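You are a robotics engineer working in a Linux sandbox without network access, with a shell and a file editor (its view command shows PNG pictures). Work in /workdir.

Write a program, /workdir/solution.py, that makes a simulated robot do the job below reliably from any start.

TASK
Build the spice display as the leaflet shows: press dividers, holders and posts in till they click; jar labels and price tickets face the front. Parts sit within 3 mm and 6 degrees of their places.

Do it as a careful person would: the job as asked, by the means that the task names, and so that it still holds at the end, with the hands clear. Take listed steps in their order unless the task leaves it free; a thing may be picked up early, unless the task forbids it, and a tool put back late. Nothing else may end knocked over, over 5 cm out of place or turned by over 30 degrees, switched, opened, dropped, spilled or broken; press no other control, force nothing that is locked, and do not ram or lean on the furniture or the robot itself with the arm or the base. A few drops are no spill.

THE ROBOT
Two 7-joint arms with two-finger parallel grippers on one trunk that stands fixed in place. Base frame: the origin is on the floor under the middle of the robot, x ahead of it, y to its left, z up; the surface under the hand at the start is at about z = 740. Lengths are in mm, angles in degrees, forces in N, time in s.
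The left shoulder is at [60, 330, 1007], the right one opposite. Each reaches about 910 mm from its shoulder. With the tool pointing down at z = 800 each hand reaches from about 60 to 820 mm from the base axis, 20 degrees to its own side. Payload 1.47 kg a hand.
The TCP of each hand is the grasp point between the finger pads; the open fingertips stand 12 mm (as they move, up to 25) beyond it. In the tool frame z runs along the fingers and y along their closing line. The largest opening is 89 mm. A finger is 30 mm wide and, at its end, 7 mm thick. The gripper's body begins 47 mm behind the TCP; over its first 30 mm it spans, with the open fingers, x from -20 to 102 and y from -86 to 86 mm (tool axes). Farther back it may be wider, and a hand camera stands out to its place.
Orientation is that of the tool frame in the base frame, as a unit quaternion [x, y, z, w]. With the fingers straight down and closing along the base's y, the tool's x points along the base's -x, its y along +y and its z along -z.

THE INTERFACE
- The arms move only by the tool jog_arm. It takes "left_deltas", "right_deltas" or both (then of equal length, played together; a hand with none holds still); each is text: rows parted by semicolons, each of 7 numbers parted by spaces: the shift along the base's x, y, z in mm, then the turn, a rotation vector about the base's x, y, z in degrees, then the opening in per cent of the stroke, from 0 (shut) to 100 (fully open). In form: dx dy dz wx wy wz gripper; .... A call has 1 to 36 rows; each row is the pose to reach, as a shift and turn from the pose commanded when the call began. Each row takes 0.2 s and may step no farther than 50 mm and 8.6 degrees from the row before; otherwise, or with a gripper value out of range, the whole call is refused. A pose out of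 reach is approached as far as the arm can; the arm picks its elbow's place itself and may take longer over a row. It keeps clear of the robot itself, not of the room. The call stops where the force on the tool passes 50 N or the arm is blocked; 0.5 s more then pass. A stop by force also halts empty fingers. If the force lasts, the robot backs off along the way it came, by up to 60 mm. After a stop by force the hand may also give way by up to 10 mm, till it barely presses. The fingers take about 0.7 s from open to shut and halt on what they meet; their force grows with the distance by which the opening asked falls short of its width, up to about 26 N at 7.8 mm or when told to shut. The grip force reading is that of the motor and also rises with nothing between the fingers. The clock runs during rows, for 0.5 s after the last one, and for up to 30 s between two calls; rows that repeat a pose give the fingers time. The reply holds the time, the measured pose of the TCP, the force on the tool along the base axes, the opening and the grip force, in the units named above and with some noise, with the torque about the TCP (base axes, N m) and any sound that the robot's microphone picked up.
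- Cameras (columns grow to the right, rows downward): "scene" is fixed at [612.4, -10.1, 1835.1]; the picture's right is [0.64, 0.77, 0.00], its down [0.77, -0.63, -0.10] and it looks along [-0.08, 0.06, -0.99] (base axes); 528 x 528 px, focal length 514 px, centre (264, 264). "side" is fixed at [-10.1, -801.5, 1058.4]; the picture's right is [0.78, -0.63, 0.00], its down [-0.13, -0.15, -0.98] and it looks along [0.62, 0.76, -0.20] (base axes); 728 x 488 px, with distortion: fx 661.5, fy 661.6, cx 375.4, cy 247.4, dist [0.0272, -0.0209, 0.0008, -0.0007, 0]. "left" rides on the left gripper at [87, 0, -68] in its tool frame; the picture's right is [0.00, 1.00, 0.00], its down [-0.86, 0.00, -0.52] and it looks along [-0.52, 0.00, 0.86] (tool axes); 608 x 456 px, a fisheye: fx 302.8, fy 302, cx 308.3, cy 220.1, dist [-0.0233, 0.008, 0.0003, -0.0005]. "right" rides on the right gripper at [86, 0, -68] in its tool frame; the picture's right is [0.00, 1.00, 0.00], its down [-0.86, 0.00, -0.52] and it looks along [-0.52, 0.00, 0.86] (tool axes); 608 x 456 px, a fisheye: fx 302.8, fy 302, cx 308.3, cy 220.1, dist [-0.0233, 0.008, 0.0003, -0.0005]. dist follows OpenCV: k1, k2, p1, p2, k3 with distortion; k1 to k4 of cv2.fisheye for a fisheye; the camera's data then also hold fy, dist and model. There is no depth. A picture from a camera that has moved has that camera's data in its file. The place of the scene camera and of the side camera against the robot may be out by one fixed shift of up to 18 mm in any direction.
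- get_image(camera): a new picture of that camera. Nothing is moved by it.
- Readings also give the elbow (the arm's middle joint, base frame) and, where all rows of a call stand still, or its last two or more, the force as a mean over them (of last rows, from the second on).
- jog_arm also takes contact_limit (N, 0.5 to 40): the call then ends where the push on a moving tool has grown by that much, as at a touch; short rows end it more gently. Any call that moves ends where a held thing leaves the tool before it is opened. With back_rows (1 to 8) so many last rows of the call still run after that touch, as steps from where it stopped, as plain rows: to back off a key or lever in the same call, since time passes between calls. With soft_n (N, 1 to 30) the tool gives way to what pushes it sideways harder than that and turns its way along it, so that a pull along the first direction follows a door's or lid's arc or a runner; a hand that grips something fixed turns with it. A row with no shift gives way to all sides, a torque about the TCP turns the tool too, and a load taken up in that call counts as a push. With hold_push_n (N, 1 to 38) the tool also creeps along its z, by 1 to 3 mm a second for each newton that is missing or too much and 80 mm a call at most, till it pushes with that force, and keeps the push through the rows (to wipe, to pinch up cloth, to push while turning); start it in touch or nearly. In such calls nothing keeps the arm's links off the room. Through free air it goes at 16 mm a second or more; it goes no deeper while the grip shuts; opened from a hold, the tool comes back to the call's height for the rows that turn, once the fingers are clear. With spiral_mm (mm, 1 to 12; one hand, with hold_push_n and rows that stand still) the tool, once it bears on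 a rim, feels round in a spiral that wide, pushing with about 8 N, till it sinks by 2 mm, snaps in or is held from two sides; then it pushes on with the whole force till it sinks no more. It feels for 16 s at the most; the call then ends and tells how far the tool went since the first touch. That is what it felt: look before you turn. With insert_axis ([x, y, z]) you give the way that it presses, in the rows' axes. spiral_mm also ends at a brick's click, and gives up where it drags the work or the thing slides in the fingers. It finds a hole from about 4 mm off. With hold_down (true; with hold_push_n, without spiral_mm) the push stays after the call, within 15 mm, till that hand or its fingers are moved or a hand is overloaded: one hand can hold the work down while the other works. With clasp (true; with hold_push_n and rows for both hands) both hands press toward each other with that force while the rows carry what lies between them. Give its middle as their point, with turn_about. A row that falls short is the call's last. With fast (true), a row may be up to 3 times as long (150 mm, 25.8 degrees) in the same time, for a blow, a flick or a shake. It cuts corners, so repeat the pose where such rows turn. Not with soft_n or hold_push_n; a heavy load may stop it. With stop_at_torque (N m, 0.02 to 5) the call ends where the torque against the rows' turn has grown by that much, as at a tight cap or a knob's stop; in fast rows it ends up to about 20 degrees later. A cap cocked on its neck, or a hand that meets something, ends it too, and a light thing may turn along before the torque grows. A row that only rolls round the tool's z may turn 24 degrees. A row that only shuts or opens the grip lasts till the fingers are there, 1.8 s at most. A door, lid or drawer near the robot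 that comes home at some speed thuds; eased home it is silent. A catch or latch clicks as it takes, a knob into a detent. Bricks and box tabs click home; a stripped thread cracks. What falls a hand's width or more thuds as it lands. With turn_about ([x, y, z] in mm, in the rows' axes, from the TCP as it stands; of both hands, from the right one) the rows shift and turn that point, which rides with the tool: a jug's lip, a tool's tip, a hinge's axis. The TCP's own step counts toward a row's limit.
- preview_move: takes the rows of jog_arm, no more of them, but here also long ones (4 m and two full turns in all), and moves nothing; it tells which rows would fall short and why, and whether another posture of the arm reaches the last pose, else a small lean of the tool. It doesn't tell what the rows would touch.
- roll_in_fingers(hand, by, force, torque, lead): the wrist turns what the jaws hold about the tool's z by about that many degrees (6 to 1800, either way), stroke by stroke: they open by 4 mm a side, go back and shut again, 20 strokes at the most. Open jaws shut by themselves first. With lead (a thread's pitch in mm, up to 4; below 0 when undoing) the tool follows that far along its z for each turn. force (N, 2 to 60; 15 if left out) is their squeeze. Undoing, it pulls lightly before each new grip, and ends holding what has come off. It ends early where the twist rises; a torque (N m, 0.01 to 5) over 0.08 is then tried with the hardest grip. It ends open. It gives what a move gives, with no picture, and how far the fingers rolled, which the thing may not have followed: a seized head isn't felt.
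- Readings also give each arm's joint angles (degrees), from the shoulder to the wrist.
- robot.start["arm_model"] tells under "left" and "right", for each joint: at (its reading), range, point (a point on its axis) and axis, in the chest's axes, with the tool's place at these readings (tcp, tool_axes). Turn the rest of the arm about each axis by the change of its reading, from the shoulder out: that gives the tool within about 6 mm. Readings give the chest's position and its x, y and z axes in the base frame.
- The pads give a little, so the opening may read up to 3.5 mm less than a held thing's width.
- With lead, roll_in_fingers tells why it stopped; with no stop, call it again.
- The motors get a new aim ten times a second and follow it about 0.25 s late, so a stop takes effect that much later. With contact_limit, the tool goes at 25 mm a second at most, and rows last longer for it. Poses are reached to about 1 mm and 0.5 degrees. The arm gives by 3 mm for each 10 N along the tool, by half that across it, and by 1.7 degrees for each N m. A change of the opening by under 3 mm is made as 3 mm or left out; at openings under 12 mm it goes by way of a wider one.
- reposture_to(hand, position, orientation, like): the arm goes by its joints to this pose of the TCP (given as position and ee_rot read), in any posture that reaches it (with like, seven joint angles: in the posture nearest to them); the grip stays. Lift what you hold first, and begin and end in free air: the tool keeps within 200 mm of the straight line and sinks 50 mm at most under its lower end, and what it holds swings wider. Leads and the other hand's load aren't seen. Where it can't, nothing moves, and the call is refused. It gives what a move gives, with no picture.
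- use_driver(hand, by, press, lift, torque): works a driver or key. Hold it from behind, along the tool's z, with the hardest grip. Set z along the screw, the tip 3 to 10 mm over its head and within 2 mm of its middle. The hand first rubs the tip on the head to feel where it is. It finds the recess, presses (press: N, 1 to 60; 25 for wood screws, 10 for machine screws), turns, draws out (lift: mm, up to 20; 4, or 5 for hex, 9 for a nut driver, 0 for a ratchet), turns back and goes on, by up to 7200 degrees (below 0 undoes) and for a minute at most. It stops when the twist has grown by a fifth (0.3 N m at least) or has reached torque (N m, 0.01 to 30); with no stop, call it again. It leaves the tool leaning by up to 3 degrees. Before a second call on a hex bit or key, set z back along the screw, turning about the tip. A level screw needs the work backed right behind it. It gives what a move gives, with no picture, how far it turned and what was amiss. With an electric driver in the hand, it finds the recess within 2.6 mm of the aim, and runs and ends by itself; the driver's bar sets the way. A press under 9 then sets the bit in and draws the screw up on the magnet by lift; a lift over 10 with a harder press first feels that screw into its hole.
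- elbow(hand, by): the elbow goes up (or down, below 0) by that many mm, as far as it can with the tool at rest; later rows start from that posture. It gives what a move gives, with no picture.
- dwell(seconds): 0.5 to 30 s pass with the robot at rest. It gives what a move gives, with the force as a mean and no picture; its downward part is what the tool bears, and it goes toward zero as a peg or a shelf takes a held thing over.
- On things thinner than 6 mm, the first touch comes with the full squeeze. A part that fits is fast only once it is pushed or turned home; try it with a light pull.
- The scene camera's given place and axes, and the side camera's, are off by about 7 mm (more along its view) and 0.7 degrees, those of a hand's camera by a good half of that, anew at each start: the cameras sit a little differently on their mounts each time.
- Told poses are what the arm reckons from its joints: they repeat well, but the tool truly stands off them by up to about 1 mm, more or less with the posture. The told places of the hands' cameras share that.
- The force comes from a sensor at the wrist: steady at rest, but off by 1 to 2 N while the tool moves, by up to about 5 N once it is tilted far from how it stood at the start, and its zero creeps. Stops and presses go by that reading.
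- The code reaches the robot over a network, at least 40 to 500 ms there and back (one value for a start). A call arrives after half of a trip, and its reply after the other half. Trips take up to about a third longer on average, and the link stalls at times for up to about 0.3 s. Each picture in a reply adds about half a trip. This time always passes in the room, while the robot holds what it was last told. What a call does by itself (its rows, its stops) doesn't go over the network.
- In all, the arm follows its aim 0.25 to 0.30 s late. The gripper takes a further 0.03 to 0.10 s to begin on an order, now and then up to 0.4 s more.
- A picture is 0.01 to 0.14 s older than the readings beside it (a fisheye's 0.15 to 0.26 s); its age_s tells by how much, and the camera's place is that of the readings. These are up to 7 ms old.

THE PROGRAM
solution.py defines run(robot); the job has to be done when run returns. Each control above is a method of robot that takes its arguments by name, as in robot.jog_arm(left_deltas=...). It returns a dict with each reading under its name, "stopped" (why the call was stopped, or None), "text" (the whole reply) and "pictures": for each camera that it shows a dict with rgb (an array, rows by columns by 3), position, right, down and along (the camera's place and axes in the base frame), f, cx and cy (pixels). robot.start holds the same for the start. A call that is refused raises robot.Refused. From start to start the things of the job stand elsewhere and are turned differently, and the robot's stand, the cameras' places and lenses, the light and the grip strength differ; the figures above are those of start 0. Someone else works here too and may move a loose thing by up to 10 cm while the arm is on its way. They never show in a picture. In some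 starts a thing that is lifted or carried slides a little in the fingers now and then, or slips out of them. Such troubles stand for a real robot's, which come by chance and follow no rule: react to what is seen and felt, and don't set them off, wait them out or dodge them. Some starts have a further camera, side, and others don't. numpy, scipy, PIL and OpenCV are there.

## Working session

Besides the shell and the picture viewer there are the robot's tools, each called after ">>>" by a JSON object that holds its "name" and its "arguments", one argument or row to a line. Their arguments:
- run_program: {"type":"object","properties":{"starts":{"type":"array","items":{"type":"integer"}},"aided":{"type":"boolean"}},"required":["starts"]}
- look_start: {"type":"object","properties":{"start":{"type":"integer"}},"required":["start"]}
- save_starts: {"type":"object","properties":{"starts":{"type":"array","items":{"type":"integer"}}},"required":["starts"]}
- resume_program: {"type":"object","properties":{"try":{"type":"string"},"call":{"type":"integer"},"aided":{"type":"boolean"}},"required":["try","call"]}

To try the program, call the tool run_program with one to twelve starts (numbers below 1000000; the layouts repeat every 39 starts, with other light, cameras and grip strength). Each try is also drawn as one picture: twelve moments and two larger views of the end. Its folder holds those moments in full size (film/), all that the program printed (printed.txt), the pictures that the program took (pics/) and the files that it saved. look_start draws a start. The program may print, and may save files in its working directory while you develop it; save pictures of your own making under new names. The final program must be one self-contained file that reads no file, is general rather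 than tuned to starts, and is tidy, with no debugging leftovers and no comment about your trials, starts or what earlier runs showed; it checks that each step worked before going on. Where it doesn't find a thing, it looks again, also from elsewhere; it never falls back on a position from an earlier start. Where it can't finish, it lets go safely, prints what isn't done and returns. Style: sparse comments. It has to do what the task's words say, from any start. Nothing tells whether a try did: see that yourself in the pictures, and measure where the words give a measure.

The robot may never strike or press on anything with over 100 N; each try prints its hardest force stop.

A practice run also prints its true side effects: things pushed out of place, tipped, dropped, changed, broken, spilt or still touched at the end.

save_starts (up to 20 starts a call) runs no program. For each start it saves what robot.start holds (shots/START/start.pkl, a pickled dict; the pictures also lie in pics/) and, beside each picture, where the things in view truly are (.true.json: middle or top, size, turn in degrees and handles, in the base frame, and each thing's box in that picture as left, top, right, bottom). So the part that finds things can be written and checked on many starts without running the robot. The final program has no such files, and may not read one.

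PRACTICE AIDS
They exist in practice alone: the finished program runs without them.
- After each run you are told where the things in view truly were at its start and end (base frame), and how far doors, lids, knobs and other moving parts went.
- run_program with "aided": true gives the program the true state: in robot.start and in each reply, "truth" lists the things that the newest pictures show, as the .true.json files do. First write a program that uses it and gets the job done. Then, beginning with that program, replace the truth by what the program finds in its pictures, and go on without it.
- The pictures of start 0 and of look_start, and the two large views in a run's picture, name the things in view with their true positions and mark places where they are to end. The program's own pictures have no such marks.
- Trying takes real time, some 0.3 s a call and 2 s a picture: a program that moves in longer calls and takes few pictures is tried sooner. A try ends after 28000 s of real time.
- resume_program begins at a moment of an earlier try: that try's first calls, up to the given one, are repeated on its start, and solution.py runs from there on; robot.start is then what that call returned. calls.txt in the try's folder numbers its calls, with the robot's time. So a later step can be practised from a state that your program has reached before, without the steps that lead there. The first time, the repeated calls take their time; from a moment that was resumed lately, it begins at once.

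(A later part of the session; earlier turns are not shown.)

```bash
cd /workdir; cat src/a_shapes.py src/b_vision.py
```

```text
"""Builds the spice display: dividers, posts, holders, tickets, back jars, front jars, sign.

Lengths are in mm. A pose is a 4x4 matrix. A part's frame has its origin in the middle of the face
it stands on, z up, and -x to the front of the finished display.
"""
import contextlib
import functools
import itertools

import cv2
import numpy as np
from scipy import ndimage
from scipy.optimize import least_squares
from scipy.spatial import cKDTree
from scipy.spatial.transform import Rotation

X, Y, Z = np.eye(3)
RNG = np.random.default_rng(0)


class Trouble(Exception):
    """A step did not work; the part has to be looked for and tried again."""


# ---------------------------------------------------------------- geometry

def unit(v):
    v = np.asarray(v, float)
    return v / (np.linalg.norm(v, axis=-1, keepdims=True) + 1e-12)


def norm(v):
    return np.linalg.norm(v, axis=-1)


def turn(axis, degrees):
    return Rotation.from_rotvec(np.radians(degrees) * np.asarray(axis, float)).as_matrix()


def rotvec(R):
    return Rotation.from_matrix(R[:3, :3]).as_rotvec(degrees=True)


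def pose(p=(0, 0, 0), R=None):
    T = np.eye(4)
    T[:3, 3] = p
    if R is not None:
        T[:3, :3] = R
    return T


def flat(x, y, z, yaw=0.0):
    return pose((x, y, z), turn(Z, yaw))


def inv(T):
    return pose(-T[:3, :3].T @ T[:3, 3], T[:3, :3].T)


def moved(T, points):
    return np.asarray(points, float) @ T[:3, :3].T + T[:3, 3]


def shifted(T, d):
    return pose(T[:3, 3] + d, T[:3, :3])


def yaw_of(T):
    return np.degrees(np.arctan2(T[1, 0] - T[0, 1], T[0, 0] + T[1, 1]))


def angle(a, b):
    return np.degrees(np.arccos(np.clip(unit(a) @ unit(b), -1, 1)))


def wrap(degrees):
    return (degrees + 180) % 360 - 180


def heading(degrees):
    a = np.radians(degrees)
    return np.stack([np.cos(a), np.sin(a), np.zeros_like(a)], -1)


def tool_axes(yaw, pitch=0.0):
    """Fingers down, camera looking toward the heading yaw; pitch swings the fingers that way."""
    return turn(Z, yaw) @ turn(Y, 180 - pitch)


# ---------------------------------------------------------------- shapes

class Prism:
    """A convex outline drawn out along one axis, with samples of its edges and faces."""

    def __init__(self, outline, lo, hi, axis=2, seen=True):
        a = np.asarray(outline, float)
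        order = np.roll([0, 1, 2], axis + 1)
        lift = lambda q, h: np.c_[q, np.broadcast_to(h, len(q))][:, order]
        side = np.roll(a, -1, 0) - a
        out = lift(unit(side[:, ::-1] * [1, -1]), 0)
        up = np.eye(3)[axis]
        self.seen = seen
        self.corners = np.r_[lift(a, lo), lift(a, hi)]
        self.normals = np.r_[out, [up, -up]]
        self.offsets = (self.corners @ self.normals.T).max(0)
        self.lines = []
        n = len(a)
        for i in range(n):
            j = (i + 1) % n
            self.lines.append((self.corners[i], self.corners[j], out[i], -up))
            self.lines.append((self.corners[n + i], self.corners[n + j], out[i], up))
            self.lines.append((self.corners[i], self.corners[n + i], out[i], out[i - 1]))
        self.plan = a, lo, hi, lift, out, up
        self.frame = np.concatenate([np.linspace(p, q, int(norm(q - p) // 30) + 2) for p, q, _, _ in self.lines])

    def skin(self, step):
        """Points on the faces with their normals and areas."""
        a, lo, hi, lift, out, up = self.plan
        ticks = lambda p, q: p + (q - p) * (np.arange(m := max(1, round((q - p) / step))) + .5) / m
        run = np.r_[0, np.cumsum(norm(np.roll(a, -1, 0) - a))]
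        s, h = [g.ravel() for g in np.meshgrid(ticks(0, max(run[-1], 6 * step)), ticks(lo, hi))]
        s = s * run[-1] / max(run[-1], 6 * step)
        ring = np.stack([np.interp(s, run, np.r_[a[:, k], a[0, k]]) for k in (0, 1)], 1)
        parts = [(lift(ring, h), out[np.searchsorted(run, s) - 1], run[-1] * (hi - lo))]
        grid = np.stack(np.meshgrid(*map(ticks, a.min(0), a.max(0))), -1).reshape(-1, 2)
        grid = grid[(lift(grid, lo) @ out.T <= self.offsets[:-2]).all(1)]
        area = cv2.contourArea(a.astype(np.float32))
        parts += [(lift(grid, h), np.tile(n, (len(grid), 1)), area) for h, n in ((hi, up), (lo, -up))]
        return np.concatenate([np.c_[p, n, np.full(len(p), w / len(p))] for p, n, w in parts])


def box(x, y, z, seen=True):
    x, y, z = [(-v, v) if np.isscalar(v) else sorted(v) for v in (x, y, z)]
    return Prism([(x[0], y[0]), (x[1], y[0]), (x[1], y[1]), (x[0], y[1])], *z, seen=seen)


def rod(radius, lo, hi, x=0, y=0, seen=True):
    n = 32 if radius > 12 else 16
    return Prism(heading(np.arange(n) * 360 / n)[:, :2] * radius * 1.004 + (x, y), lo, hi, seen=seen)


class Shape:
    """A union of prisms."""

    def __init__(self, prisms, step=4.0, marks=()):
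        self.normals = np.concatenate([p.normals for p in prisms])
        self.offsets = np.concatenate([p.offsets for p in prisms])
        self.first = np.cumsum([0] + [len(p.offsets) for p in prisms[:-1]])
        self.corners = np.concatenate([p.corners for p in prisms])
        self.prisms = prisms
        self.lo, self.hi = self.corners.min(0), self.corners.max(0)
        self.centre, self.radius = (self.lo + self.hi) / 2, norm(self.hi - self.lo) / 2
        edges, rims = [], []
        for lines, seen in [(p.lines, p.seen) for p in prisms] + [(marks, True)]:
            for a, b, n1, n2 in lines:
                length = norm(b - a)
                m = max(1, round(length / step))
                points = a + (b - a) * ((np.arange(m) + .5) / m)[:, None]
                rims.append(points)
                if seen:
                    edges.append(np.c_[points, np.tile(np.r_[(b - a) / length, n1, n2, length / m], (m, 1))])
        edges = np.concatenate(edges)
        self.edges = edges[self.distance(edges[:, :3]) > -.2]
        skin = np.concatenate([p.skin(step) for p in prisms])
        self.skin = skin[self.distance(skin[:, :3] + .3 * skin[:, 3:6]) > 0]
        points = np.concatenate([self.corners] + rims + [self.skin[:, :3]])
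        self.points = points[np.unique(np.round(points / (.8 * step)), axis=0, return_index=True)[1]]

    def distance(self, points):
        """Negative inside; outside, never more than the true distance."""
        return np.maximum.reduceat(points @ self.normals.T - self.offsets, self.first, axis=1).min(1)

    def hides(self, eye, points, grow=0.0, short=1.0):
        """Whether the line from the eye to a little short of each point passes through the shape."""
        d = points - eye
        slope = d @ self.normals.T
        slope[abs(slope) < 1e-9] = 1e-9
        t = (self.offsets + grow - self.normals @ eye) / slope
        enter = np.maximum.reduceat(np.where(slope < 0, t, 0), self.first, axis=1)
        leave = np.minimum.reduceat(np.where(slope > 0, t, (1 - short / norm(d))[:, None]), self.first, axis=1)
        return (np.maximum(enter, 0) < leave).any(1)


def drawn(corners, normal):
    """A closed line on a face."""
    corners = np.array(corners, float)
    return [(a, b, normal, normal) for a, b in zip(corners, np.roll(corners, 1, 0))]


def divider_outline():
    arc = heading(np.linspace(0, 90, 5))[:, :2] * 10
    return np.r_[[(0, -50)], arc[::-1] * (1, -1) + (30, -40), arc + (30, 40), [(0, 50)]]


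# The kit, and its places as the leaflet's plan shows them.
TABLE_TO_MAT, TABLE_TO_BASE = 12, 18
PAINTED_FROM = {'jar': 67, 'ticket': 22}
FLOORS = ('base', 'parts mat', 'jar mat')
PAINTS = {'base': 'white', 'parts mat': 'blue', 'jar mat': 'blue', 'leaflet': 'pale', 'divider': 'dark', 'post': 'any',
          'holder': 'pale', 'sign': 'green'}
COLOURS, LANES, LABEL = ('red', 'yellow', 'green'), (58, 0, -58), 79
DIVIDER_PLACES = [(-8, y, 0) for y in (87, 29, -29, -87)]
POST_PLACES = [(68, y, 0) for y in (80, -80)]
HOLDER_X, JAR_ROWS, SIGN_PLACE, TICKET_Z = -70, (21, -31), (68, 0, 115), 2
HOLES = np.array([(HOLDER_X, y + d, 3.7) for y in LANES for d in (-16, 16)]
                 + [(x + d, y, 3.7) for x, y, _ in DIVIDER_PLACES for d in (-34, 34)]
                 + [(x, y, 4.7) for x, y, _ in POST_PLACES])
MAT_DIVIDERS = [(-80, y, 0) for y in (78, 26, -26, -78)]
MAT_POSTS = [(118.5, y, 10) for y in (60, -60)]
MAT_HOLDERS = [(15, y, 0) for y in (82, 0, -82)]
MAT_TICKETS = [(-100, y, 0) for y in (80, 0, -80)]

SHAPES = {
    'base': Shape([box(85, 110, (-16, 0)), box((48, 54), 100, (0, 20))], 6,
                  [line for x, y, r in HOLES for line in drawn(heading(np.arange(12) * 30) * r * 1.02 + (x, y, 0), Z)]),
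    'parts mat': Shape([box(145, 120, (-12, 0))] + [rod(10.5, 0, 34, x, y) for x, y, _ in MAT_POSTS], 8),
    'jar mat': Shape([box(145, 120, (-12, 0))] + [box((x - 1, x + 1), 110, (0, 10)) for x in (-103, -97)], 8),
    'leaflet': Shape([Prism([(0, 0), (257, 148.5), (0, 185)], -210, 210, axis=1)], 12),
    'divider': Shape([Prism(divider_outline(), -2.5, 2.5, axis=1), box(50, 4.5, (0, 2))]
                     + [rod(3.3, -8, 0, x, 0) for x in (-34, 34)]),
    'post': Shape([rod(6.5, 0, 115), rod(3.7, 115, 133), rod(4.3, -10, 0)]),
    'holder': Shape([box((3.5, 4.5), 23, (2, 20)), box((-4.5, -3.5), 23, (2, 20)), box(6, 23, (0, 2)),
                     box(6, (23, 26), (0, 20)), box(6, (-26, -23), (0, 20))]
                    + [rod(3.3, -8, 0, 0, y) for y in (-16, 16)], 3),
    'ticket': Shape([box(1, 22, (0, 36))], 3, drawn([(-1, 19.4, 2.6), (-1, 19.4, 22), (-1, -19.4, 22), (-1, -19.4, 2.6)], -X)),
    'jar': Shape([rod(22.3, 0, 67), rod(23, 67, 84)], 5),
    'sign': Shape([box(6, 74, (0, 55)), rod(9, 0, 55, 0, 80), rod(9, 0, 55, 0, -80)], 5),
}


class Thing:
    """A part or fixture, and where it is believed to be (None while that is unknown)."""

    def __init__(self, kind, where=None, colour=None, shape=None):
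        self.kind, self.pose, self.colour = kind, where, colour
        self.shape = shape or SHAPES[kind]
        self.paint, self.placed = colour or PAINTS.get(kind), False
        self.last, self.views = None, []

    def __str__(self):
        return f'{self.colour} {self.kind}' if self.colour else self.kind

    @property
    def centre(self):
        return moved(self.pose, self.shape.centre)

    def distance(self, points, within=40.0):
        """The least distance of the points from the thing, if it is under within."""
        q = moved(inv(self.pose), points)
        q = q[((q > self.shape.lo - within) & (q < self.shape.hi + within)).all(1)]
        return min(self.shape.distance(q).min(), within) if len(q) else within


def fingertip(gap):
    """How far the fingertips stand beyond the TCP at this opening."""
    return np.interp(gap, [0, 13, 30, 49, 70, 89], [25, 25, 24, 22, 18, 12])


@functools.cache
def gripper(gap, camera=True):
    """The hand in the tool frame, at a whole number of mm of opening."""
    tip, h = fingertip(gap), gap / 2
    knee = np.interp(gap, [0, 49, 89], [-34, -44, -60])
    prisms = [box(28, 52, (-90, -46)), box(37, 52, (-160, -90)), box((-60, -33), 22, (-122, -82))]
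    if camera:
        prisms += [box((76, 113), 14, (-101, -65)), Prism([(-127, 37), (-115, 37), (-88, 85), (-98, 88)], -5, 5, axis=1)]
    for s in (-1, 1):
        link = np.array([(h + 2, tip - 42), (h + 2, -46), (h + 44, knee - 22), (h + 52, knee - 8),
                         (h + 48, knee), (h + 14, tip - 42)]) * (s, 1)
        hull = cv2.convexHull(link.astype(np.float32))[:, 0]
        prisms += [box(16, (s * h, s * (h + 7)), (tip - 11, tip)),
                   box(16, (s * h, s * (h + 13)), (tip - 42, tip - 11)), Prism(hull, -15, 15, axis=0)]
    return Shape(prisms, 5)


# ---------------------------------------------------------------- pictures

class View:
    """A picture, its camera's place, and the robot's parts that may hide things in it."""

    def __init__(self, picture):
        u, _, vt = np.linalg.svd(np.array([picture[k] for k in ('right', 'down', 'along')], float).T)
        self.pose = pose(picture['position'], u @ vt)
        self.rgb = np.asarray(picture['rgb'], np.uint8)
        self.f = np.array([picture['f'], picture.get('fy', picture['f'])], float)
        self.c = np.array([picture['cx'], picture['cy']], float)
        self.fisheye = np.r_[picture['dist'][3::-1], 1] if picture.get('model') == 'fisheye' else None
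        self.white, self.blockers = np.full(3, 170.0), []

    @property
    def eye(self):
        return self.pose[:3, 3]

    def project(self, points):
        q = (points - self.eye) @ self.pose[:3, :3]
        if self.fisheye is None:
            return q[..., :2] / np.maximum(q[..., 2:], 1) * self.f + self.c
        r = norm(q[..., :2]) + 1e-9
        t = np.minimum(np.arctan2(r, q[..., 2]), 1.8)
        return q[..., :2] * (t * np.polyval(self.fisheye, t * t) / r)[..., None] * self.f + self.c

    def rays(self, uv):
        xy = (uv - self.c) / self.f
        r = t = norm(xy) + 1e-9
        if self.fisheye is not None:
            for _ in range(5):
                t = r / np.polyval(self.fisheye, t * t)
            xy = xy * (np.tan(t) / r)[..., None]
        return unit(np.concatenate([xy, np.ones_like(xy[..., :1])], -1)) @ self.pose[:3, :3].T

    def on_level(self, uv, z):
        d = self.rays(uv)
        return self.eye + d * ((z - self.eye[2]) / np.minimum(d[..., 2], -1e-3))[..., None]

    def inside(self, uv, border=3):
        ok = ((uv > border) & (uv < np.array(self.rgb.shape[1::-1]) - 1 - border)).all(-1)
        return ok if self.fisheye is None else ok & (norm((uv - self.c) / self.f) < 1.04)


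def sample(image, uv):
    flat_uv = np.asarray(uv, np.float32).reshape(-1, 2)
    padded = np.resize(flat_uv, (len(flat_uv) // 512 + 1, 512, 2))
    values = cv2.remap(image, padded, None, cv2.INTER_LINEAR, borderMode=cv2.BORDER_REPLICATE)
    return values.reshape(-1, *image.shape[2:])[:len(flat_uv)].reshape(uv.shape[:-1] + image.shape[2:])


def unhidden(eye, points, things, grow=0.0):
    free = np.ones(len(points), bool)
    d = points - eye
    for thing in things:
        to_centre = thing.centre - eye
        nearest = d * np.clip(d @ to_centre / (d * d).sum(1), 0, 1)[:, None]
        test = free & (norm(nearest - to_centre) < thing.shape.radius + grow)
        if test.any():
            T = inv(thing.pose)
            free[test] = ~thing.shape.hides(moved(T, eye), moved(T, points[test]), grow, 2.5 + 2 * grow)
    return free


# ---------------------------------------------------------------- the base's holes

HOLE_POINTS = HOLES * (1, 1, 0)


def dark_spots(view):
    """Middles of small round spots that are much darker than a bright surround."""
    grey = view.rgb.astype(np.float32).mean(2)
    disc = cv2.getStructuringElement(cv2.MORPH_ELLIPSE, (9, 9) if view.fisheye is None else (25, 25))
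    surround = cv2.morphologyEx(cv2.GaussianBlur(grey, (0, 0), 1), cv2.MORPH_CLOSE, disc)
    depth = 1 - cv2.GaussianBlur(grey, (0, 0), .6) / np.maximum(surround, 1)
    labels, _ = ndimage.label((depth > .3) & (surround > .55 * np.percentile(grey, 90)))
    spots = []
    for i, window in enumerate(ndimage.find_objects(labels), 1):
        mask = labels[window] == i
        if 2 < mask.sum() < 450 and mask.mean() > .5 and max(mask.shape) < 2.6 * min(mask.shape):
            weight = mask * np.minimum(depth[window] - .3, .1)
            spots.append(np.add(ndimage.center_of_mass(weight), [s.start for s in window])[::-1])
    return np.reshape(spots, (-1, 2))


def match_holes(view, z):
    """The base pose at height z that puts most of its holes on dark spots, and how many."""
    spots = view.on_level(dark_spots(view), z)
    spots = spots[norm(spots - view.eye) < 1500]
    best = 0, None
    for yaw in np.arange(-60, 60.1, 1.5):
        votes = (spots[:, None] - HOLE_POINTS @ turn(Z, yaw).T).reshape(-1, 3)
        for near in sorted(cKDTree(votes).query_ball_point(votes, 5.5), key=len)[-1:]:
            score = len(near) - norm(votes[near].std(0)) / 5
            if score > best[0]:
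                best = score, flat(*votes[near].mean(0), yaw)
    return best


def calibrate(sets, base):
    """Each camera's place on its hand and the base's pose, from sets of views of different turn and tilt.

    Also tells how many views of each set showed the holes.
    """
    views = [(k, view) for k, views in enumerate(sets) for view in views]
    told = [inv(views[0].anchor) @ views[0].pose for views in sets]
    rims = (HOLE_POINTS[:, None] + 5 * heading(np.arange(4) * 90)).reshape(-1, 3)
    spots, pairs = [dark_spots(view) for _, view in views], []
    weights = np.r_[np.zeros(4), np.tile([.03] * 3 + [.4] * 3, len(sets)), np.full(3 * len(views), .4)]

    def unpack(x):
        return base @ flat(*x[:4]), [M @ pose(m[:3], turn(m[3:], 1)) for M, m in zip(told, x[4:].reshape(-1, 6))]

    def holes(x):
        B, mounts = unpack(x[:4 + 6 * len(sets)])
        for (k, view), sag in zip(views, x[4 + 6 * len(sets):].reshape(-1, 3)):
            view.pose = shifted(view.anchor @ mounts[k], sag)
            yield view.project(moved(B, HOLE_POINTS))

    def paired(view, B, uv, seen, limit):
        whole = unhidden(view.eye, moved(B, rims), view.blockers + [Thing('base', B)]).reshape(-1, 4).all(1)
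        return pair_up(np.where(whole[:, None], uv, -99), seen, limit)

    def misses(x):
        return np.concatenate([(uv[i] - seen).ravel() for uv, (i, seen) in zip(holes(x), pairs)] + [x * weights])

    for (_, view), seen in zip(views, spots):
        count, own = match_holes(view, base[2, 3])
        limit = 7 * (count > 5 and norm(own[:3, 3] - base[:3, 3]) < 60)
        own = own if limit else base
        pairs.append(paired(view, own, view.project(moved(own, HOLE_POINTS)), seen, limit))
    x = np.zeros(len(weights))
    for limit in (3, 1.2, 1.0):
        x = least_squares(misses, x, loss='soft_l1', f_scale=.3).x
        B, mounts = unpack(x[:4 + 6 * len(sets)])
        pairs = [paired(view, B, uv, seen, limit) for (_, view), uv, seen in zip(views, holes(x), spots)]
    note('calibrated', x[4:4 + 6 * len(sets)], [len(i) for i, _ in pairs], misses(x).std())  #dev
    return B, mounts, [sum(len(i) >= 6 for (j, _), (i, _) in zip(views, pairs) if j == k) for k in range(len(sets))]


def pair_up(expected, seen, limit):
    if not len(seen):
        return np.zeros(0, int), np.zeros((0, 2))
    distance, index = cKDTree(seen).query(expected)
    return np.flatnonzero(distance < limit), seen[index[distance < limit]]


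def plate_colour(views, base):
    points = moved(base, [(x, y, 0) for x in (-56, -25, -8, 8) for y in range(-95, 96, 10)])
    colours = np.concatenate([sample(view.rgb, uv[view.inside(uv) & unhidden(view.eye, points, view.blockers, 3)])
                              for view in views for uv in [view.project(points)]]).astype(float)
    return np.median(colours[colours.sum(1) >= np.median(colours.sum(1))], 0)
```

```bash
cd /workdir; cat src/b_vision2.py src/b_vision3.py
```

```text
# ---------------------------------------------------------------- colour

def soft(x, edge, width):
    return .5 + .5 * np.tanh((x - edge) / width)


@functools.lru_cache(8)
def logs(view):
    blurred = cv2.GaussianBlur(view.rgb.astype(np.float32), (0, 0), .7)
    return np.log((blurred + 6) / (view.white + 6)).astype(np.float32)


@functools.lru_cache(40)
def likeness(view, paint):
    """For each pixel, from 0 to 1, how like that paint it is; the base plate counts as white."""
    if paint == 'ground':
        return np.maximum(likeness(view, 'blue'), likeness(view, 'wood'))
    if paint == 'any':
        return 1 - likeness(view, 'ground')
    L = cv2.GaussianBlur(logs(view), (0, 0), .6)
    a, b, light = L[..., 0] - L[..., 1], L[..., 1] - L[..., 2], L.mean(2)
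    grey = lambda width: soft(-abs(a + b + .03), -width, .06) * soft(-abs(a - b), -.22, .06)
    return {
        'red': lambda: soft(a, .48, .1),
        'yellow': lambda: soft(b, .62, .12) * soft(-abs(a - .2), -.25, .08),
        'green': lambda: soft(b - a, .42, .1) * soft(-a, .2, .08),
        'blue': lambda: soft(-a - b, .31, .06) * soft(-b, .07, .05) * soft(light, -1.75, .15),
        'wood': lambda: soft(a + b, .28, .07) * soft(-abs(b - a - .1), -.22, .06) * soft(-b, -.52, .08) * soft(light, -1.5, .2),
        'white': lambda: grey(.2) * soft(light, -.6, .15),
        'pale': lambda: grey(.22) * soft(light, -1.15, .15),
        'dark': lambda: np.maximum(grey(.34) * soft(-light, 1.1, .15), soft(-light, 1.7, .15) * soft(-abs(a - b), -.3, .1)),
    }[paint]().astype(np.float32)


@functools.lru_cache(40)
def usable(view):
    """The pixels that lie inside the lens's field and are not taken up by the robot."""
    return view.inside(np.stack(np.indices(view.rgb.shape[:2])[::-1], -1), 1) & ~covered(view, view.blockers)


def covered(view, things, grow=2):
    """The pixels that the things take up."""
    mask = np.zeros(view.rgb.shape[:2], np.uint8)
    for thing in things:
        for prism in thing.shape.prisms:
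            points = moved(thing.pose, prism.frame)
            ahead = unit(points - view.eye) @ view.pose[:3, 2]
            if ahead.max() > .3:
                uv = view.project(points[ahead > -.1])
                cv2.fillConvexPoly(mask, cv2.convexHull(np.round(uv).astype(np.int32)), 1)
    return cv2.dilate(mask, np.ones((2 * grow + 1,) * 2, np.uint8)) > 0


def evidence(view, paint, others):
    """For each pixel: up to 1 for the paint, down to -1 for bare table, mat or base, 0 on other known things."""
    base = covered(view, [t for t in others if t.kind == 'base'], 1)
    if paint == 'blue':
        E = likeness(view, 'blue') - likeness(view, 'wood')
    else:
        E = likeness(view, paint) - np.maximum(likeness(view, 'ground'), base * likeness(view, 'white'))
    if paint in ('pale', 'any'):
        E[base] = 0
    E[covered(view, [t for t in others if t.kind not in FLOORS])] = 0
    return E * usable(view)


def nudged(T, centre, frame, twists):
    """Poses T after each shift and turn (about centre), given in the axes of frame."""
    R = Rotation.from_rotvec(twists[:, 3:] @ frame.T, degrees=True).as_matrix()
    poses = np.tile(np.eye(4), (len(twists), 1, 1))
    poses[:, :3, :3] = R @ T[:3, :3]
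    poses[:, :3, 3] = centre + twists[:, :3] @ frame.T + R @ (T[:3, 3] - centre)
    return poses


def maximise(score, size, rounds=7, count=200):
    """Cross-entropy search round 0, with a first spread of 1."""
    mean, root = np.zeros(size), np.eye(size)
    for _ in range(rounds):
        trials = mean + RNG.standard_normal((count, size)) @ root
        trials[0] = mean
        values = score(trials)
        best = trials[np.argsort(-values)[:count // 10]]
        root = np.linalg.cholesky(.75 * np.cov(best.T).reshape(size, size) + .25 * root.T @ root).T
        mean = best[:5].mean(0)
    return mean


class Blotch:
    """Judges poses of a thing by the colours that its faces would cover."""

    def __init__(self, thing, views, others):
        self.thing, self.views = thing, views
        skin = thing.shape.skin
        keep = np.random.default_rng(1).permutation(len(skin))[:260]
        self.skin, self.area = skin[keep], skin[keep, 6] * len(skin) / len(keep)
        self.main = self.skin[:, 2] > PAINTED_FROM.get(thing.kind, -99)
        self.maps = [[evidence(view, paint, others) for paint in (thing.paint, 'any')[:2 - self.main.all()]] for view in views]

    def __call__(self, poses):
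        """For each pose, the area that speaks for it less that against, and the whole area in sight."""
        R = poses[:, :3, :3].transpose(0, 2, 1)
        points, normals = self.skin[:, :3] @ R + poses[:, None, :3, 3], self.skin[:, 3:6] @ R
        score = whole = 0
        for view, maps in zip(self.views, self.maps):
            facing = np.maximum((unit(view.eye - points) * normals).sum(2), 0) * self.area * np.where(self.main, 1, .15)
            uv = view.project(points)
            E = np.where(self.main, sample(maps[0], uv), sample(maps[-1], uv))
            score, whole = score + (facing * E).sum(1), whole + (facing * abs(E)).sum(1)
        return score / len(self.views), whole / len(self.views)

    def share(self, T):
        """From -1 to 1: how far the colours agree with that pose; near 0 also where little of it is seen."""
        score, whole = self(T[None])
        return score[0] / (whole[0] + .02 * self.area.sum())

    def spill(self, T):
        """How much of the thing's paint lies close round it, as with a patch of something larger."""
        there = [Thing(self.thing.kind, T)]
        rings = [maps[0][covered(view, there, 7) & ~covered(view, there, 3)] for view, maps in zip(self.views, self.maps)]
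        ring = np.concatenate(rings)
        return np.maximum(ring, 0).sum() / (abs(ring).sum() + 1)

    def improve(self, T, spread):
        centre, spread = moved(T, self.thing.shape.centre), np.array(spread, float)
        poses = lambda x: nudged(T, centre, np.eye(3), x * spread)
        pull = .001 * self.area.sum()
        return poses(maximise(lambda x: self(poses(x))[0] - pull * (x * x).sum(1), 6, count=120)[None])[0]


# ---------------------------------------------------------------- edges

class Outline:
    """The edges of a thing that a view should show, and the image edges found across each of them."""

    def __init__(self, thing, T, view, others, moves, reach):
        edges = thing.shape.edges
        eye = moved(inv(T), view.eye)
        towards = eye - edges[:, :3]
        first, second = (edges[:, 6:9] * towards).sum(1) > 0, (edges[:, 9:12] * towards).sum(1) > 0
        bend = (edges[:, 6:9] * edges[:, 9:12]).sum(1)
        keep = (first != second) | (first & second & ((bend < .8) | (bend > .9999)))
        keep[keep] = ~thing.shape.hides(eye, edges[keep, :3], -.15)
        points = moved(T, edges[:, :3])
        keep[keep] = view.inside(view.project(points[keep]), 5)
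        keep[keep] = unhidden(view.eye, points[keep], others, .3) & unhidden(view.eye, points[keep], view.blockers, 1.5)
        edges, points, rim = edges[keep], points[keep], (first != second)[keep]
        self.uv = uv = view.project(points)
        along = view.project(points + edges[:, 3:6] @ T[:3, :3].T) - uv
        self.weight = np.minimum(norm(along) * edges[:, 12], 8) / 4 * np.where(rim, 1, .6)
        along = unit(along)
        across = along[:, ::-1] * (1, -1)
        outward = view.project(points + (edges[:, 6:9] + edges[:, 9:12]) @ T[:3, :3].T) - uv
        across *= np.where((across * outward).sum(1) < 0, -1, 1)[:, None]
        self.slopes = np.stack([((view.project(moved(U, edges[:, :3])) - uv) * across).sum(1) for U in moves], 1) * 20
        steps = np.arange(-reach - 2, reach + 2.1, .5)
        line = uv[:, None] + across[:, None] * steps[:, None]
        profile = sum(sample(logs(view), line + along[:, None] * t) for t in (-2, -.7, .7, 2)) / 4
        change = norm(profile[:, 2:] - profile[:, :-2])
        before, here, after = change[:, :-2], change[:, 1:-1], change[:, 2:]
        strength = np.where((here > before) & (here >= after), here ** 2 / (here ** 2 + .003 + .25 * here), 0) ** .7
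        if thing.paint not in ('any', 'pale') or thing.kind == 'holder':
            inner = sample(likeness(view, thing.paint), line[:, 2:-2] - 1.5 * across[:, None])
            painted = rim & (edges[:, 2] > PAINTED_FROM.get(thing.kind, -99) - 1)
            strength *= np.where(painted[:, None], .45 + .75 * inner, 1)
        place = steps[2:-2] + .25 * (before - after) / np.minimum(before - 2 * here + after, -1e-9)
        best = np.argsort(-strength, 1)[:, :6]
        self.found, self.strength = np.take_along_axis(place, best, 1), np.take_along_axis(strength, best, 1)


def fit(thing, views, others, spread, frame=np.eye(3), start=None, riders=()):
    """Lays the edges of the thing, and of riders fixed to it, on those in the views.

    spread tells how far off it may be, in mm and degrees along and about the frame's axes.
    Returns the pose, the share of the edges that was met, and the length of edge in sight (px).
    """
    start = thing.pose if start is None else start
    centre = moved(start, thing.shape.centre)
    basis = np.diag(np.array(spread, float))[np.array(spread) > 0]
    at = lambda x: nudged(start, centre, frame, np.atleast_2d(x) @ basis)
    x, size = np.zeros(len(basis)), len(basis)
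    pixels = max(view.f[0] / norm(centre - view.eye) for view in views)
    wide = 2.2 * pixels * np.hypot(max(spread[:3]), np.radians(max(spread[3:])) * thing.shape.radius * .7)
    for scale, blur in ((1, 1.3), (.3, .9), (0, .7)):
        reach = int(np.clip(wide * scale + 3, 4, 30))
        outlines = [Outline(one, at(x)[0] @ link, view, [t for t in others if t is not one], at(x + np.eye(size) / 20) @ link, reach)
                    for one, link in [(thing, np.eye(4))] + [(r, inv(thing.pose) @ r.pose) for r in riders] for view in views]
        weight, slopes, found, strength = (np.concatenate([getattr(o, name) for o in outlines])
                                           for name in ('weight', 'slopes', 'found', 'strength'))
        if weight.sum() < 4:
            return start, 0.0, 0.0
        step = np.zeros(size)
        if scale:
            grid = np.arange(-reach - 3, reach + 3.1, .5)
            table = (strength[..., None] * np.exp(-.5 * ((grid - found[..., None]) / blur) ** 2)).max(1)
            rows = np.arange(len(table))

            def score(trials):
                index = np.clip(np.round((trials * scale @ slopes.T - grid[0]) * 2), 0, len(grid) - 1).astype(int)
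                return table[rows, index] @ weight - .5 * ((x + trials * scale) ** 2).sum(1)

            step = scale * maximise(score, size, count=500)
        for _ in range(6):
            miss = found - (slopes @ step)[:, None]
            pull = strength * np.exp(-.5 * (miss / blur) ** 2)
            pick = np.arange(len(miss)), pull.argmax(1)
            w = weight * pull[pick] / blur ** 2
            step += np.linalg.solve(slopes.T @ (w[:, None] * slopes) + np.eye(size), slopes.T @ (w * miss[pick]) - x - step)
        x = x + step
    met = weight @ (np.minimum(strength / .25, 1) * np.exp(-.5 * (miss / .9) ** 2)).max(1) / weight.sum()
    note('fit', thing, start, at(x)[0], met, 4 * weight.sum(), [view.id for view in views])  #dev
    return at(x)[0], met, 4 * weight.sum()


# ---------------------------------------------------------------- print

def paper(view, points, normals, others):
    """How much like white paper a face looks at those points, and how much each reading counts."""
    uv = view.project(points)
    facing = np.clip((unit(view.eye - points) * normals).sum(1) - .15, 0, 1)
    seen = view.inside(uv) & (facing > 0)
    seen[seen] = unhidden(view.eye, points[seen], others + view.blockers, 1.5)
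    L = sample(logs(view), uv)
    tint = np.hypot(L[:, 0] - L[:, 1], L[:, 1] - L[:, 2] - .03)
    return soft(-tint, -.19, .07), facing * seen * 200 / norm(view.eye - points)


def label_turn(jar, T, views, others):
    """The turn about the jar's axis that brings its front onto the label's middle, and how clearly that is seen."""
    degrees = np.arange(0, 360, 2.)
    normals = np.repeat(heading(degrees + 180), 7, 0)
    points = normals * 22.3 + np.tile(np.linspace(20, 40, 7), len(degrees))[:, None] * Z
    spread = lambda values, kernel: kernel[(np.arange(180) - np.arange(180)[:, None]) % 180] @ values
    off = abs(wrap(degrees))
    whole = edge = 0
    for view in views:
        white, weight = paper(view, moved(T, points), normals @ T[:3, :3].T, others)
        whole = whole + spread(((white - .5) * weight).reshape(-1, 7).sum(1), np.where(off < LABEL, 1., -1.))
        white, weight = white.reshape(-1, 7), weight.reshape(-1, 7)
        rise = ((np.roll(white, -1, 0) - np.roll(white, 1, 0)) * np.minimum(np.roll(weight, -1, 0), np.roll(weight, 1, 0)) ** 2).sum(1)
        edge = edge + spread(rise, -np.sign(wrap(degrees)) * np.exp(-.5 * ((off - LABEL) / 3) ** 2))
    score = whole / 5 + 2 * edge
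    i = score.argmax()
    before, here, after = score[[i - 1, i, (i + 1) % 180]]
    best = degrees[i] + (before - after) / min(before - 2 * here + after, -1e-9)
    return wrap(best), here - score[abs(wrap(degrees - best)) > 12].max()


def upright_print(thing, T, views, others):
    """Of the poses that give a ticket or the sign the same outline as T, the one that matches its print, and how clearly."""
    low, high = (5, 19), (25, 33)
    if thing.kind == 'sign':
        low, high = (34, 43), (12, 21)
    grid = np.array([(y, z) for y in np.linspace(-.6, .6, 17) * thing.shape.hi[1] for z in np.linspace(0, 1, 5)])
    middle, depth = pose(thing.shape.centre), 6 if thing.kind == 'sign' else 1
    options = []
    for R in [np.eye(3), turn(X, 180)] + [turn(Y, 180), turn(Z, 180)] * (thing.kind == 'ticket'):
        U, score = T @ middle @ pose(R=R) @ inv(middle), 0
        for view, side, band in itertools.product(views, (-1, 1), (low, high)):
            points = np.c_[np.full(len(grid), side * depth), grid[:, 0], np.interp(grid[:, 1], (0, 1), band)]
            white, weight = paper(view, moved(U, points), side * U[:3, 0], others)
            score += ((white - .3) * weight).sum() * (band is low and (side < 0 or thing.kind == 'sign'))
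        options.append((score, U))
    options.sort(key=lambda option: -option[0])
    return options[0][1], options[0][0] - options[1][0]


def lane_colours(leaflet, views, others):
    """The colours of the three lanes from the left, as the leaflet's plan shows them; None if it is unclear."""
    face = leaflet.pose @ pose(R=turn(Y, 30))
    points = moved(face, [(-1, y + d, z) for y in (-81, -104.5, -128) for d in (-3, 0, 3) for z in (28, 34, 40, 46, 52)])
    votes = np.zeros((3, 3))
    for view in views:
        uv = view.project(points)
        seen = view.inside(uv) & unhidden(view.eye, points, others + view.blockers, 2)
        L = sample(logs(view), uv)
        a, b = L[:, 0] - L[:, 1], L[:, 1] - L[:, 2]
        votes += (seen * np.array([a > .3, (b > .5) & (abs(a - .1) < .2), a < -.15])).reshape(3, 3, -1).sum(2)
    order = votes.argmax(0)
    note('lanes', votes.ravel())  #dev
    return [COLOURS[i] for i in order] if len(set(order)) == 3 and votes.max(0).min() > 8 else None


# ---------------------------------------------------------------- search

# The axes of a part that can point up when it is at rest, each with the turns that look different.
RESTS = {'divider': [(Z, 180), (Y, 360)], 'post': [(Z, 1), (X, 360)], 'ticket': [(Z, 180), (X, 360)],
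         'holder': [(Z, 180), (X, 360), (-Z, 180), (Y, 360)], 'jar': [(Z, 1), (X, 360), (-Z, 1)], 'sign': [(Z, 180), (X, 180)]}
ROUND = ('jar', 'post')


def floor_under(point, things, table):
    for thing in things:
        if thing.kind in FLOORS and (abs(moved(inv(thing.pose), point)[:2]) < thing.shape.hi[:2]).all():
            return thing.pose[2, 3]
    return table


def level_map(views, maps, centre, reach, step):
    """The mean of the views' maps on the level of centre, and the points it was taken at."""
    ticks = np.arange(-reach, reach + 1, step)
    grid = centre + np.stack(np.meshgrid(ticks, ticks, [0], indexing='ij'), -1)[:, :, 0]
    return sum(sample(E, view.project(grid)) for view, E in zip(views, maps)) / len(views), grid


def guesses(blotch, others, table, centre, reach):
    """Poses at rest, within reach of centre, wherever a patch of the thing's colour could be it."""
    shape, kind, poses = blotch.thing.shape, blotch.thing.kind, []
    painted = shape.skin[shape.skin[:, 2] > PAINTED_FROM.get(kind, -99), :3].mean(0)
    ring = abs(norm(np.stack(np.indices((91, 91)), -1) - 45) * 3 - min(shape.radius, 60) - 15) < 10
    for up, period in RESTS[kind]:
        R = turn(X, 180) if up[2] < 0 else turn(np.cross(up, Z), 90)
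        height = (R @ painted)[2] - (shape.corners @ up).min()
        E, grid = level_map(blotch.views, [m[0] for m in blotch.maps], np.r_[centre[:2], table + 8 + height], reach + 90, 3)
        E = (cv2.GaussianBlur(E, (0, 0), np.sort(shape.hi - shape.lo)[1] / 13)
             - 2 * cv2.filter2D(np.maximum(E, 0), -1, ring / ring.sum()))
        tops = np.argwhere((E == ndimage.maximum_filter(E, 7)) & (norm((grid - centre)[..., :2]) < reach))
        for i, j in sorted(tops, key=lambda top: -E[tuple(top)])[:8]:
            point = np.r_[grid[i, j, :2], floor_under(grid[i, j], others, table) + height]
            poses += [flat(*point, yaw) @ pose(-R @ painted, R) for yaw in range(0, period, 15)]
    return np.reshape(poses, (-1, 4, 4))


def at_rest(thing, T, others, table):
    """The nearest pose in which the thing lies or stands flat on what is under it."""
    up = max((axis * s for axis, _ in RESTS[thing.kind] for s in (1, -1)), key=lambda axis: T[2, :3] @ axis)
    if thing.kind in ROUND and abs(T[2, 2]) < .7:
        up = unit(T[2, :3] * (1, 1, 0))
    R = Rotation.align_vectors([Z], [T[:3, :3] @ up])[0].as_matrix() @ T[:3, :3]
    centre = moved(T, thing.shape.centre)
    U = pose(centre - R @ thing.shape.centre, R)
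    U[2, 3] = floor_under(centre, others, table) - (thing.shape.corners @ up).min()
    return U


class Sighting:
    """A thing fitted to the views from a first guess, with how far the pictures bear it out."""

    def __init__(self, blotch, others, start, spread):
        if blotch.thing.kind in ROUND and start[2, 2] > .9:
            spread = (*spread[:5], 0)
        self.pose, self.met, self.length = fit(blotch.thing, blotch.views, others, spread, start=start)
        self.share, self.spill = blotch.share(self.pose), blotch.spill(self.pose)
        self.worth = self.met + .5 * self.share - .6 * self.spill - 15 / (self.length + 15)
        note('sight', blotch.thing, self.pose, self.met, self.length, self.share, self.spill, self.worth)  #dev


def best_of(blotch, others, poses, count, per_place):
    """Sightings from the likeliest few of the poses that differ from each other."""
    shape, chosen = blotch.thing.shape, []
    score, whole = blotch(poses)
    for T in poses[np.argsort(-score / np.sqrt(whole + 1))]:
        near = [U for U in chosen if norm(moved(U, shape.centre) - moved(T, shape.centre)) < shape.radius]
        if len(chosen) < count and len(near) < per_place and all(norm(rotvec(T @ inv(U))) > 40 for U in near):
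            chosen.append(T)
    chosen = [blotch.improve(T, (5 + shape.radius / 10,) * 2 + (2, 1, 1, 8)) for T in chosen]
    return [Sighting(blotch, others, T, (2.5, 2.5, 1.5, 1.5, 1.5, 4)) for T in chosen if blotch.share(T) > 0]


def search(thing, views, others, table, centre, reach):
    """The best sighting of the thing within reach of centre, or None."""
    blotch, worth = Blotch(thing, views, others), lambda sighting: sighting.worth
    found = []
    for count, per_place in ((5, 2), (6, 6)):
        if len(poses := guesses(blotch, others, table, centre, reach)):
            found += best_of(blotch, others, poses, count, per_place)
        if not found:
            return None
        centre, reach = moved(max(found, key=worth).pose, thing.shape.centre), thing.shape.radius * .6
    wide = 3 + thing.shape.radius / 15
    for _ in range(2):
        found.append(Sighting(blotch, others, max(found, key=worth).pose, (wide, wide, 3, 4, 4, 4)))
    best = max(found, key=worth)
    resting = Sighting(blotch, others, at_rest(thing, best.pose, others, table), (2, 2, .3, .3, .3, 3))
    return resting if resting.worth > best.worth - .05 else best


def find_mats(views, base, table):
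    """Rough places of the blue mats, taken to face roughly the way that the base does."""
    E, grid = level_map(views, [evidence(view, 'blue', [base]) for view in views], np.r_[base.pose[:2, 3], table + TABLE_TO_MAT], 700, 5)
    best = []
    for yaw in yaw_of(base.pose) + np.arange(-60, 61, 3):
        x, y = (np.stack(np.indices((101, 101)) * 5. - 250, -1) @ turn(Z, yaw)[:2, :2]).transpose(2, 0, 1)
        outside = np.maximum(abs(x) - 145, abs(y) - 120)
        S = cv2.filter2D(E, -1, ((outside < 0) * 1. - (abs(outside - 15) < 15)).astype(np.float32), borderType=cv2.BORDER_CONSTANT)
        best += [(S[i, j], flat(*grid[i, j], yaw)) for i, j in np.argwhere((S == ndimage.maximum_filter(S, 41)) & (S > 500))]
    mats = []
    for _, T in sorted(best, key=lambda option: -option[0]):
        if all(norm((T - U)[:3, 3]) > 220 for U in mats):
            mats.append(T)
    return mats[:2]


def find_leaflet(views, others, base, table):
    """The leaflet behind the base: a pale face that rises from bare table."""
    leaflet = Thing('leaflet')
    poses = np.array([base.pose @ flat(x, y, table - base.pose[2, 3], yaw) for x in range(100, 400, 12)
                      for y in range(-300, 301, 20) for yaw in range(-32, 33, 4)])
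    face = [(.58 * z, y, z) for z in (8, 20, 45, 80) for y in np.linspace(-195, 195, 9)]
    beside = [(x, y, 0) for x in (-10, -25) for y in np.linspace(-195, 195, 9)] + [(x, y, 0) for x in (0, 20, 40) for y in (-235, 235)]
    points = np.array(face + beside) @ poses[:, :3, :3].transpose(0, 2, 1) + poses[:, None, :3, 3]
    signs = np.r_[np.ones(len(face)), np.full(len(beside), -1.5)]
    score = sum(sample(evidence(view, 'pale', others), view.project(points)) @ signs for view in views)
    fits = [fit(leaflet, views, others, (8, 14, 0, 0, 0, 2), start=T) for T in poses[np.argsort(-score)[:4]]]
    leaflet.pose, met, _ = max(fits, key=lambda result: result[1])
    return leaflet, met
```

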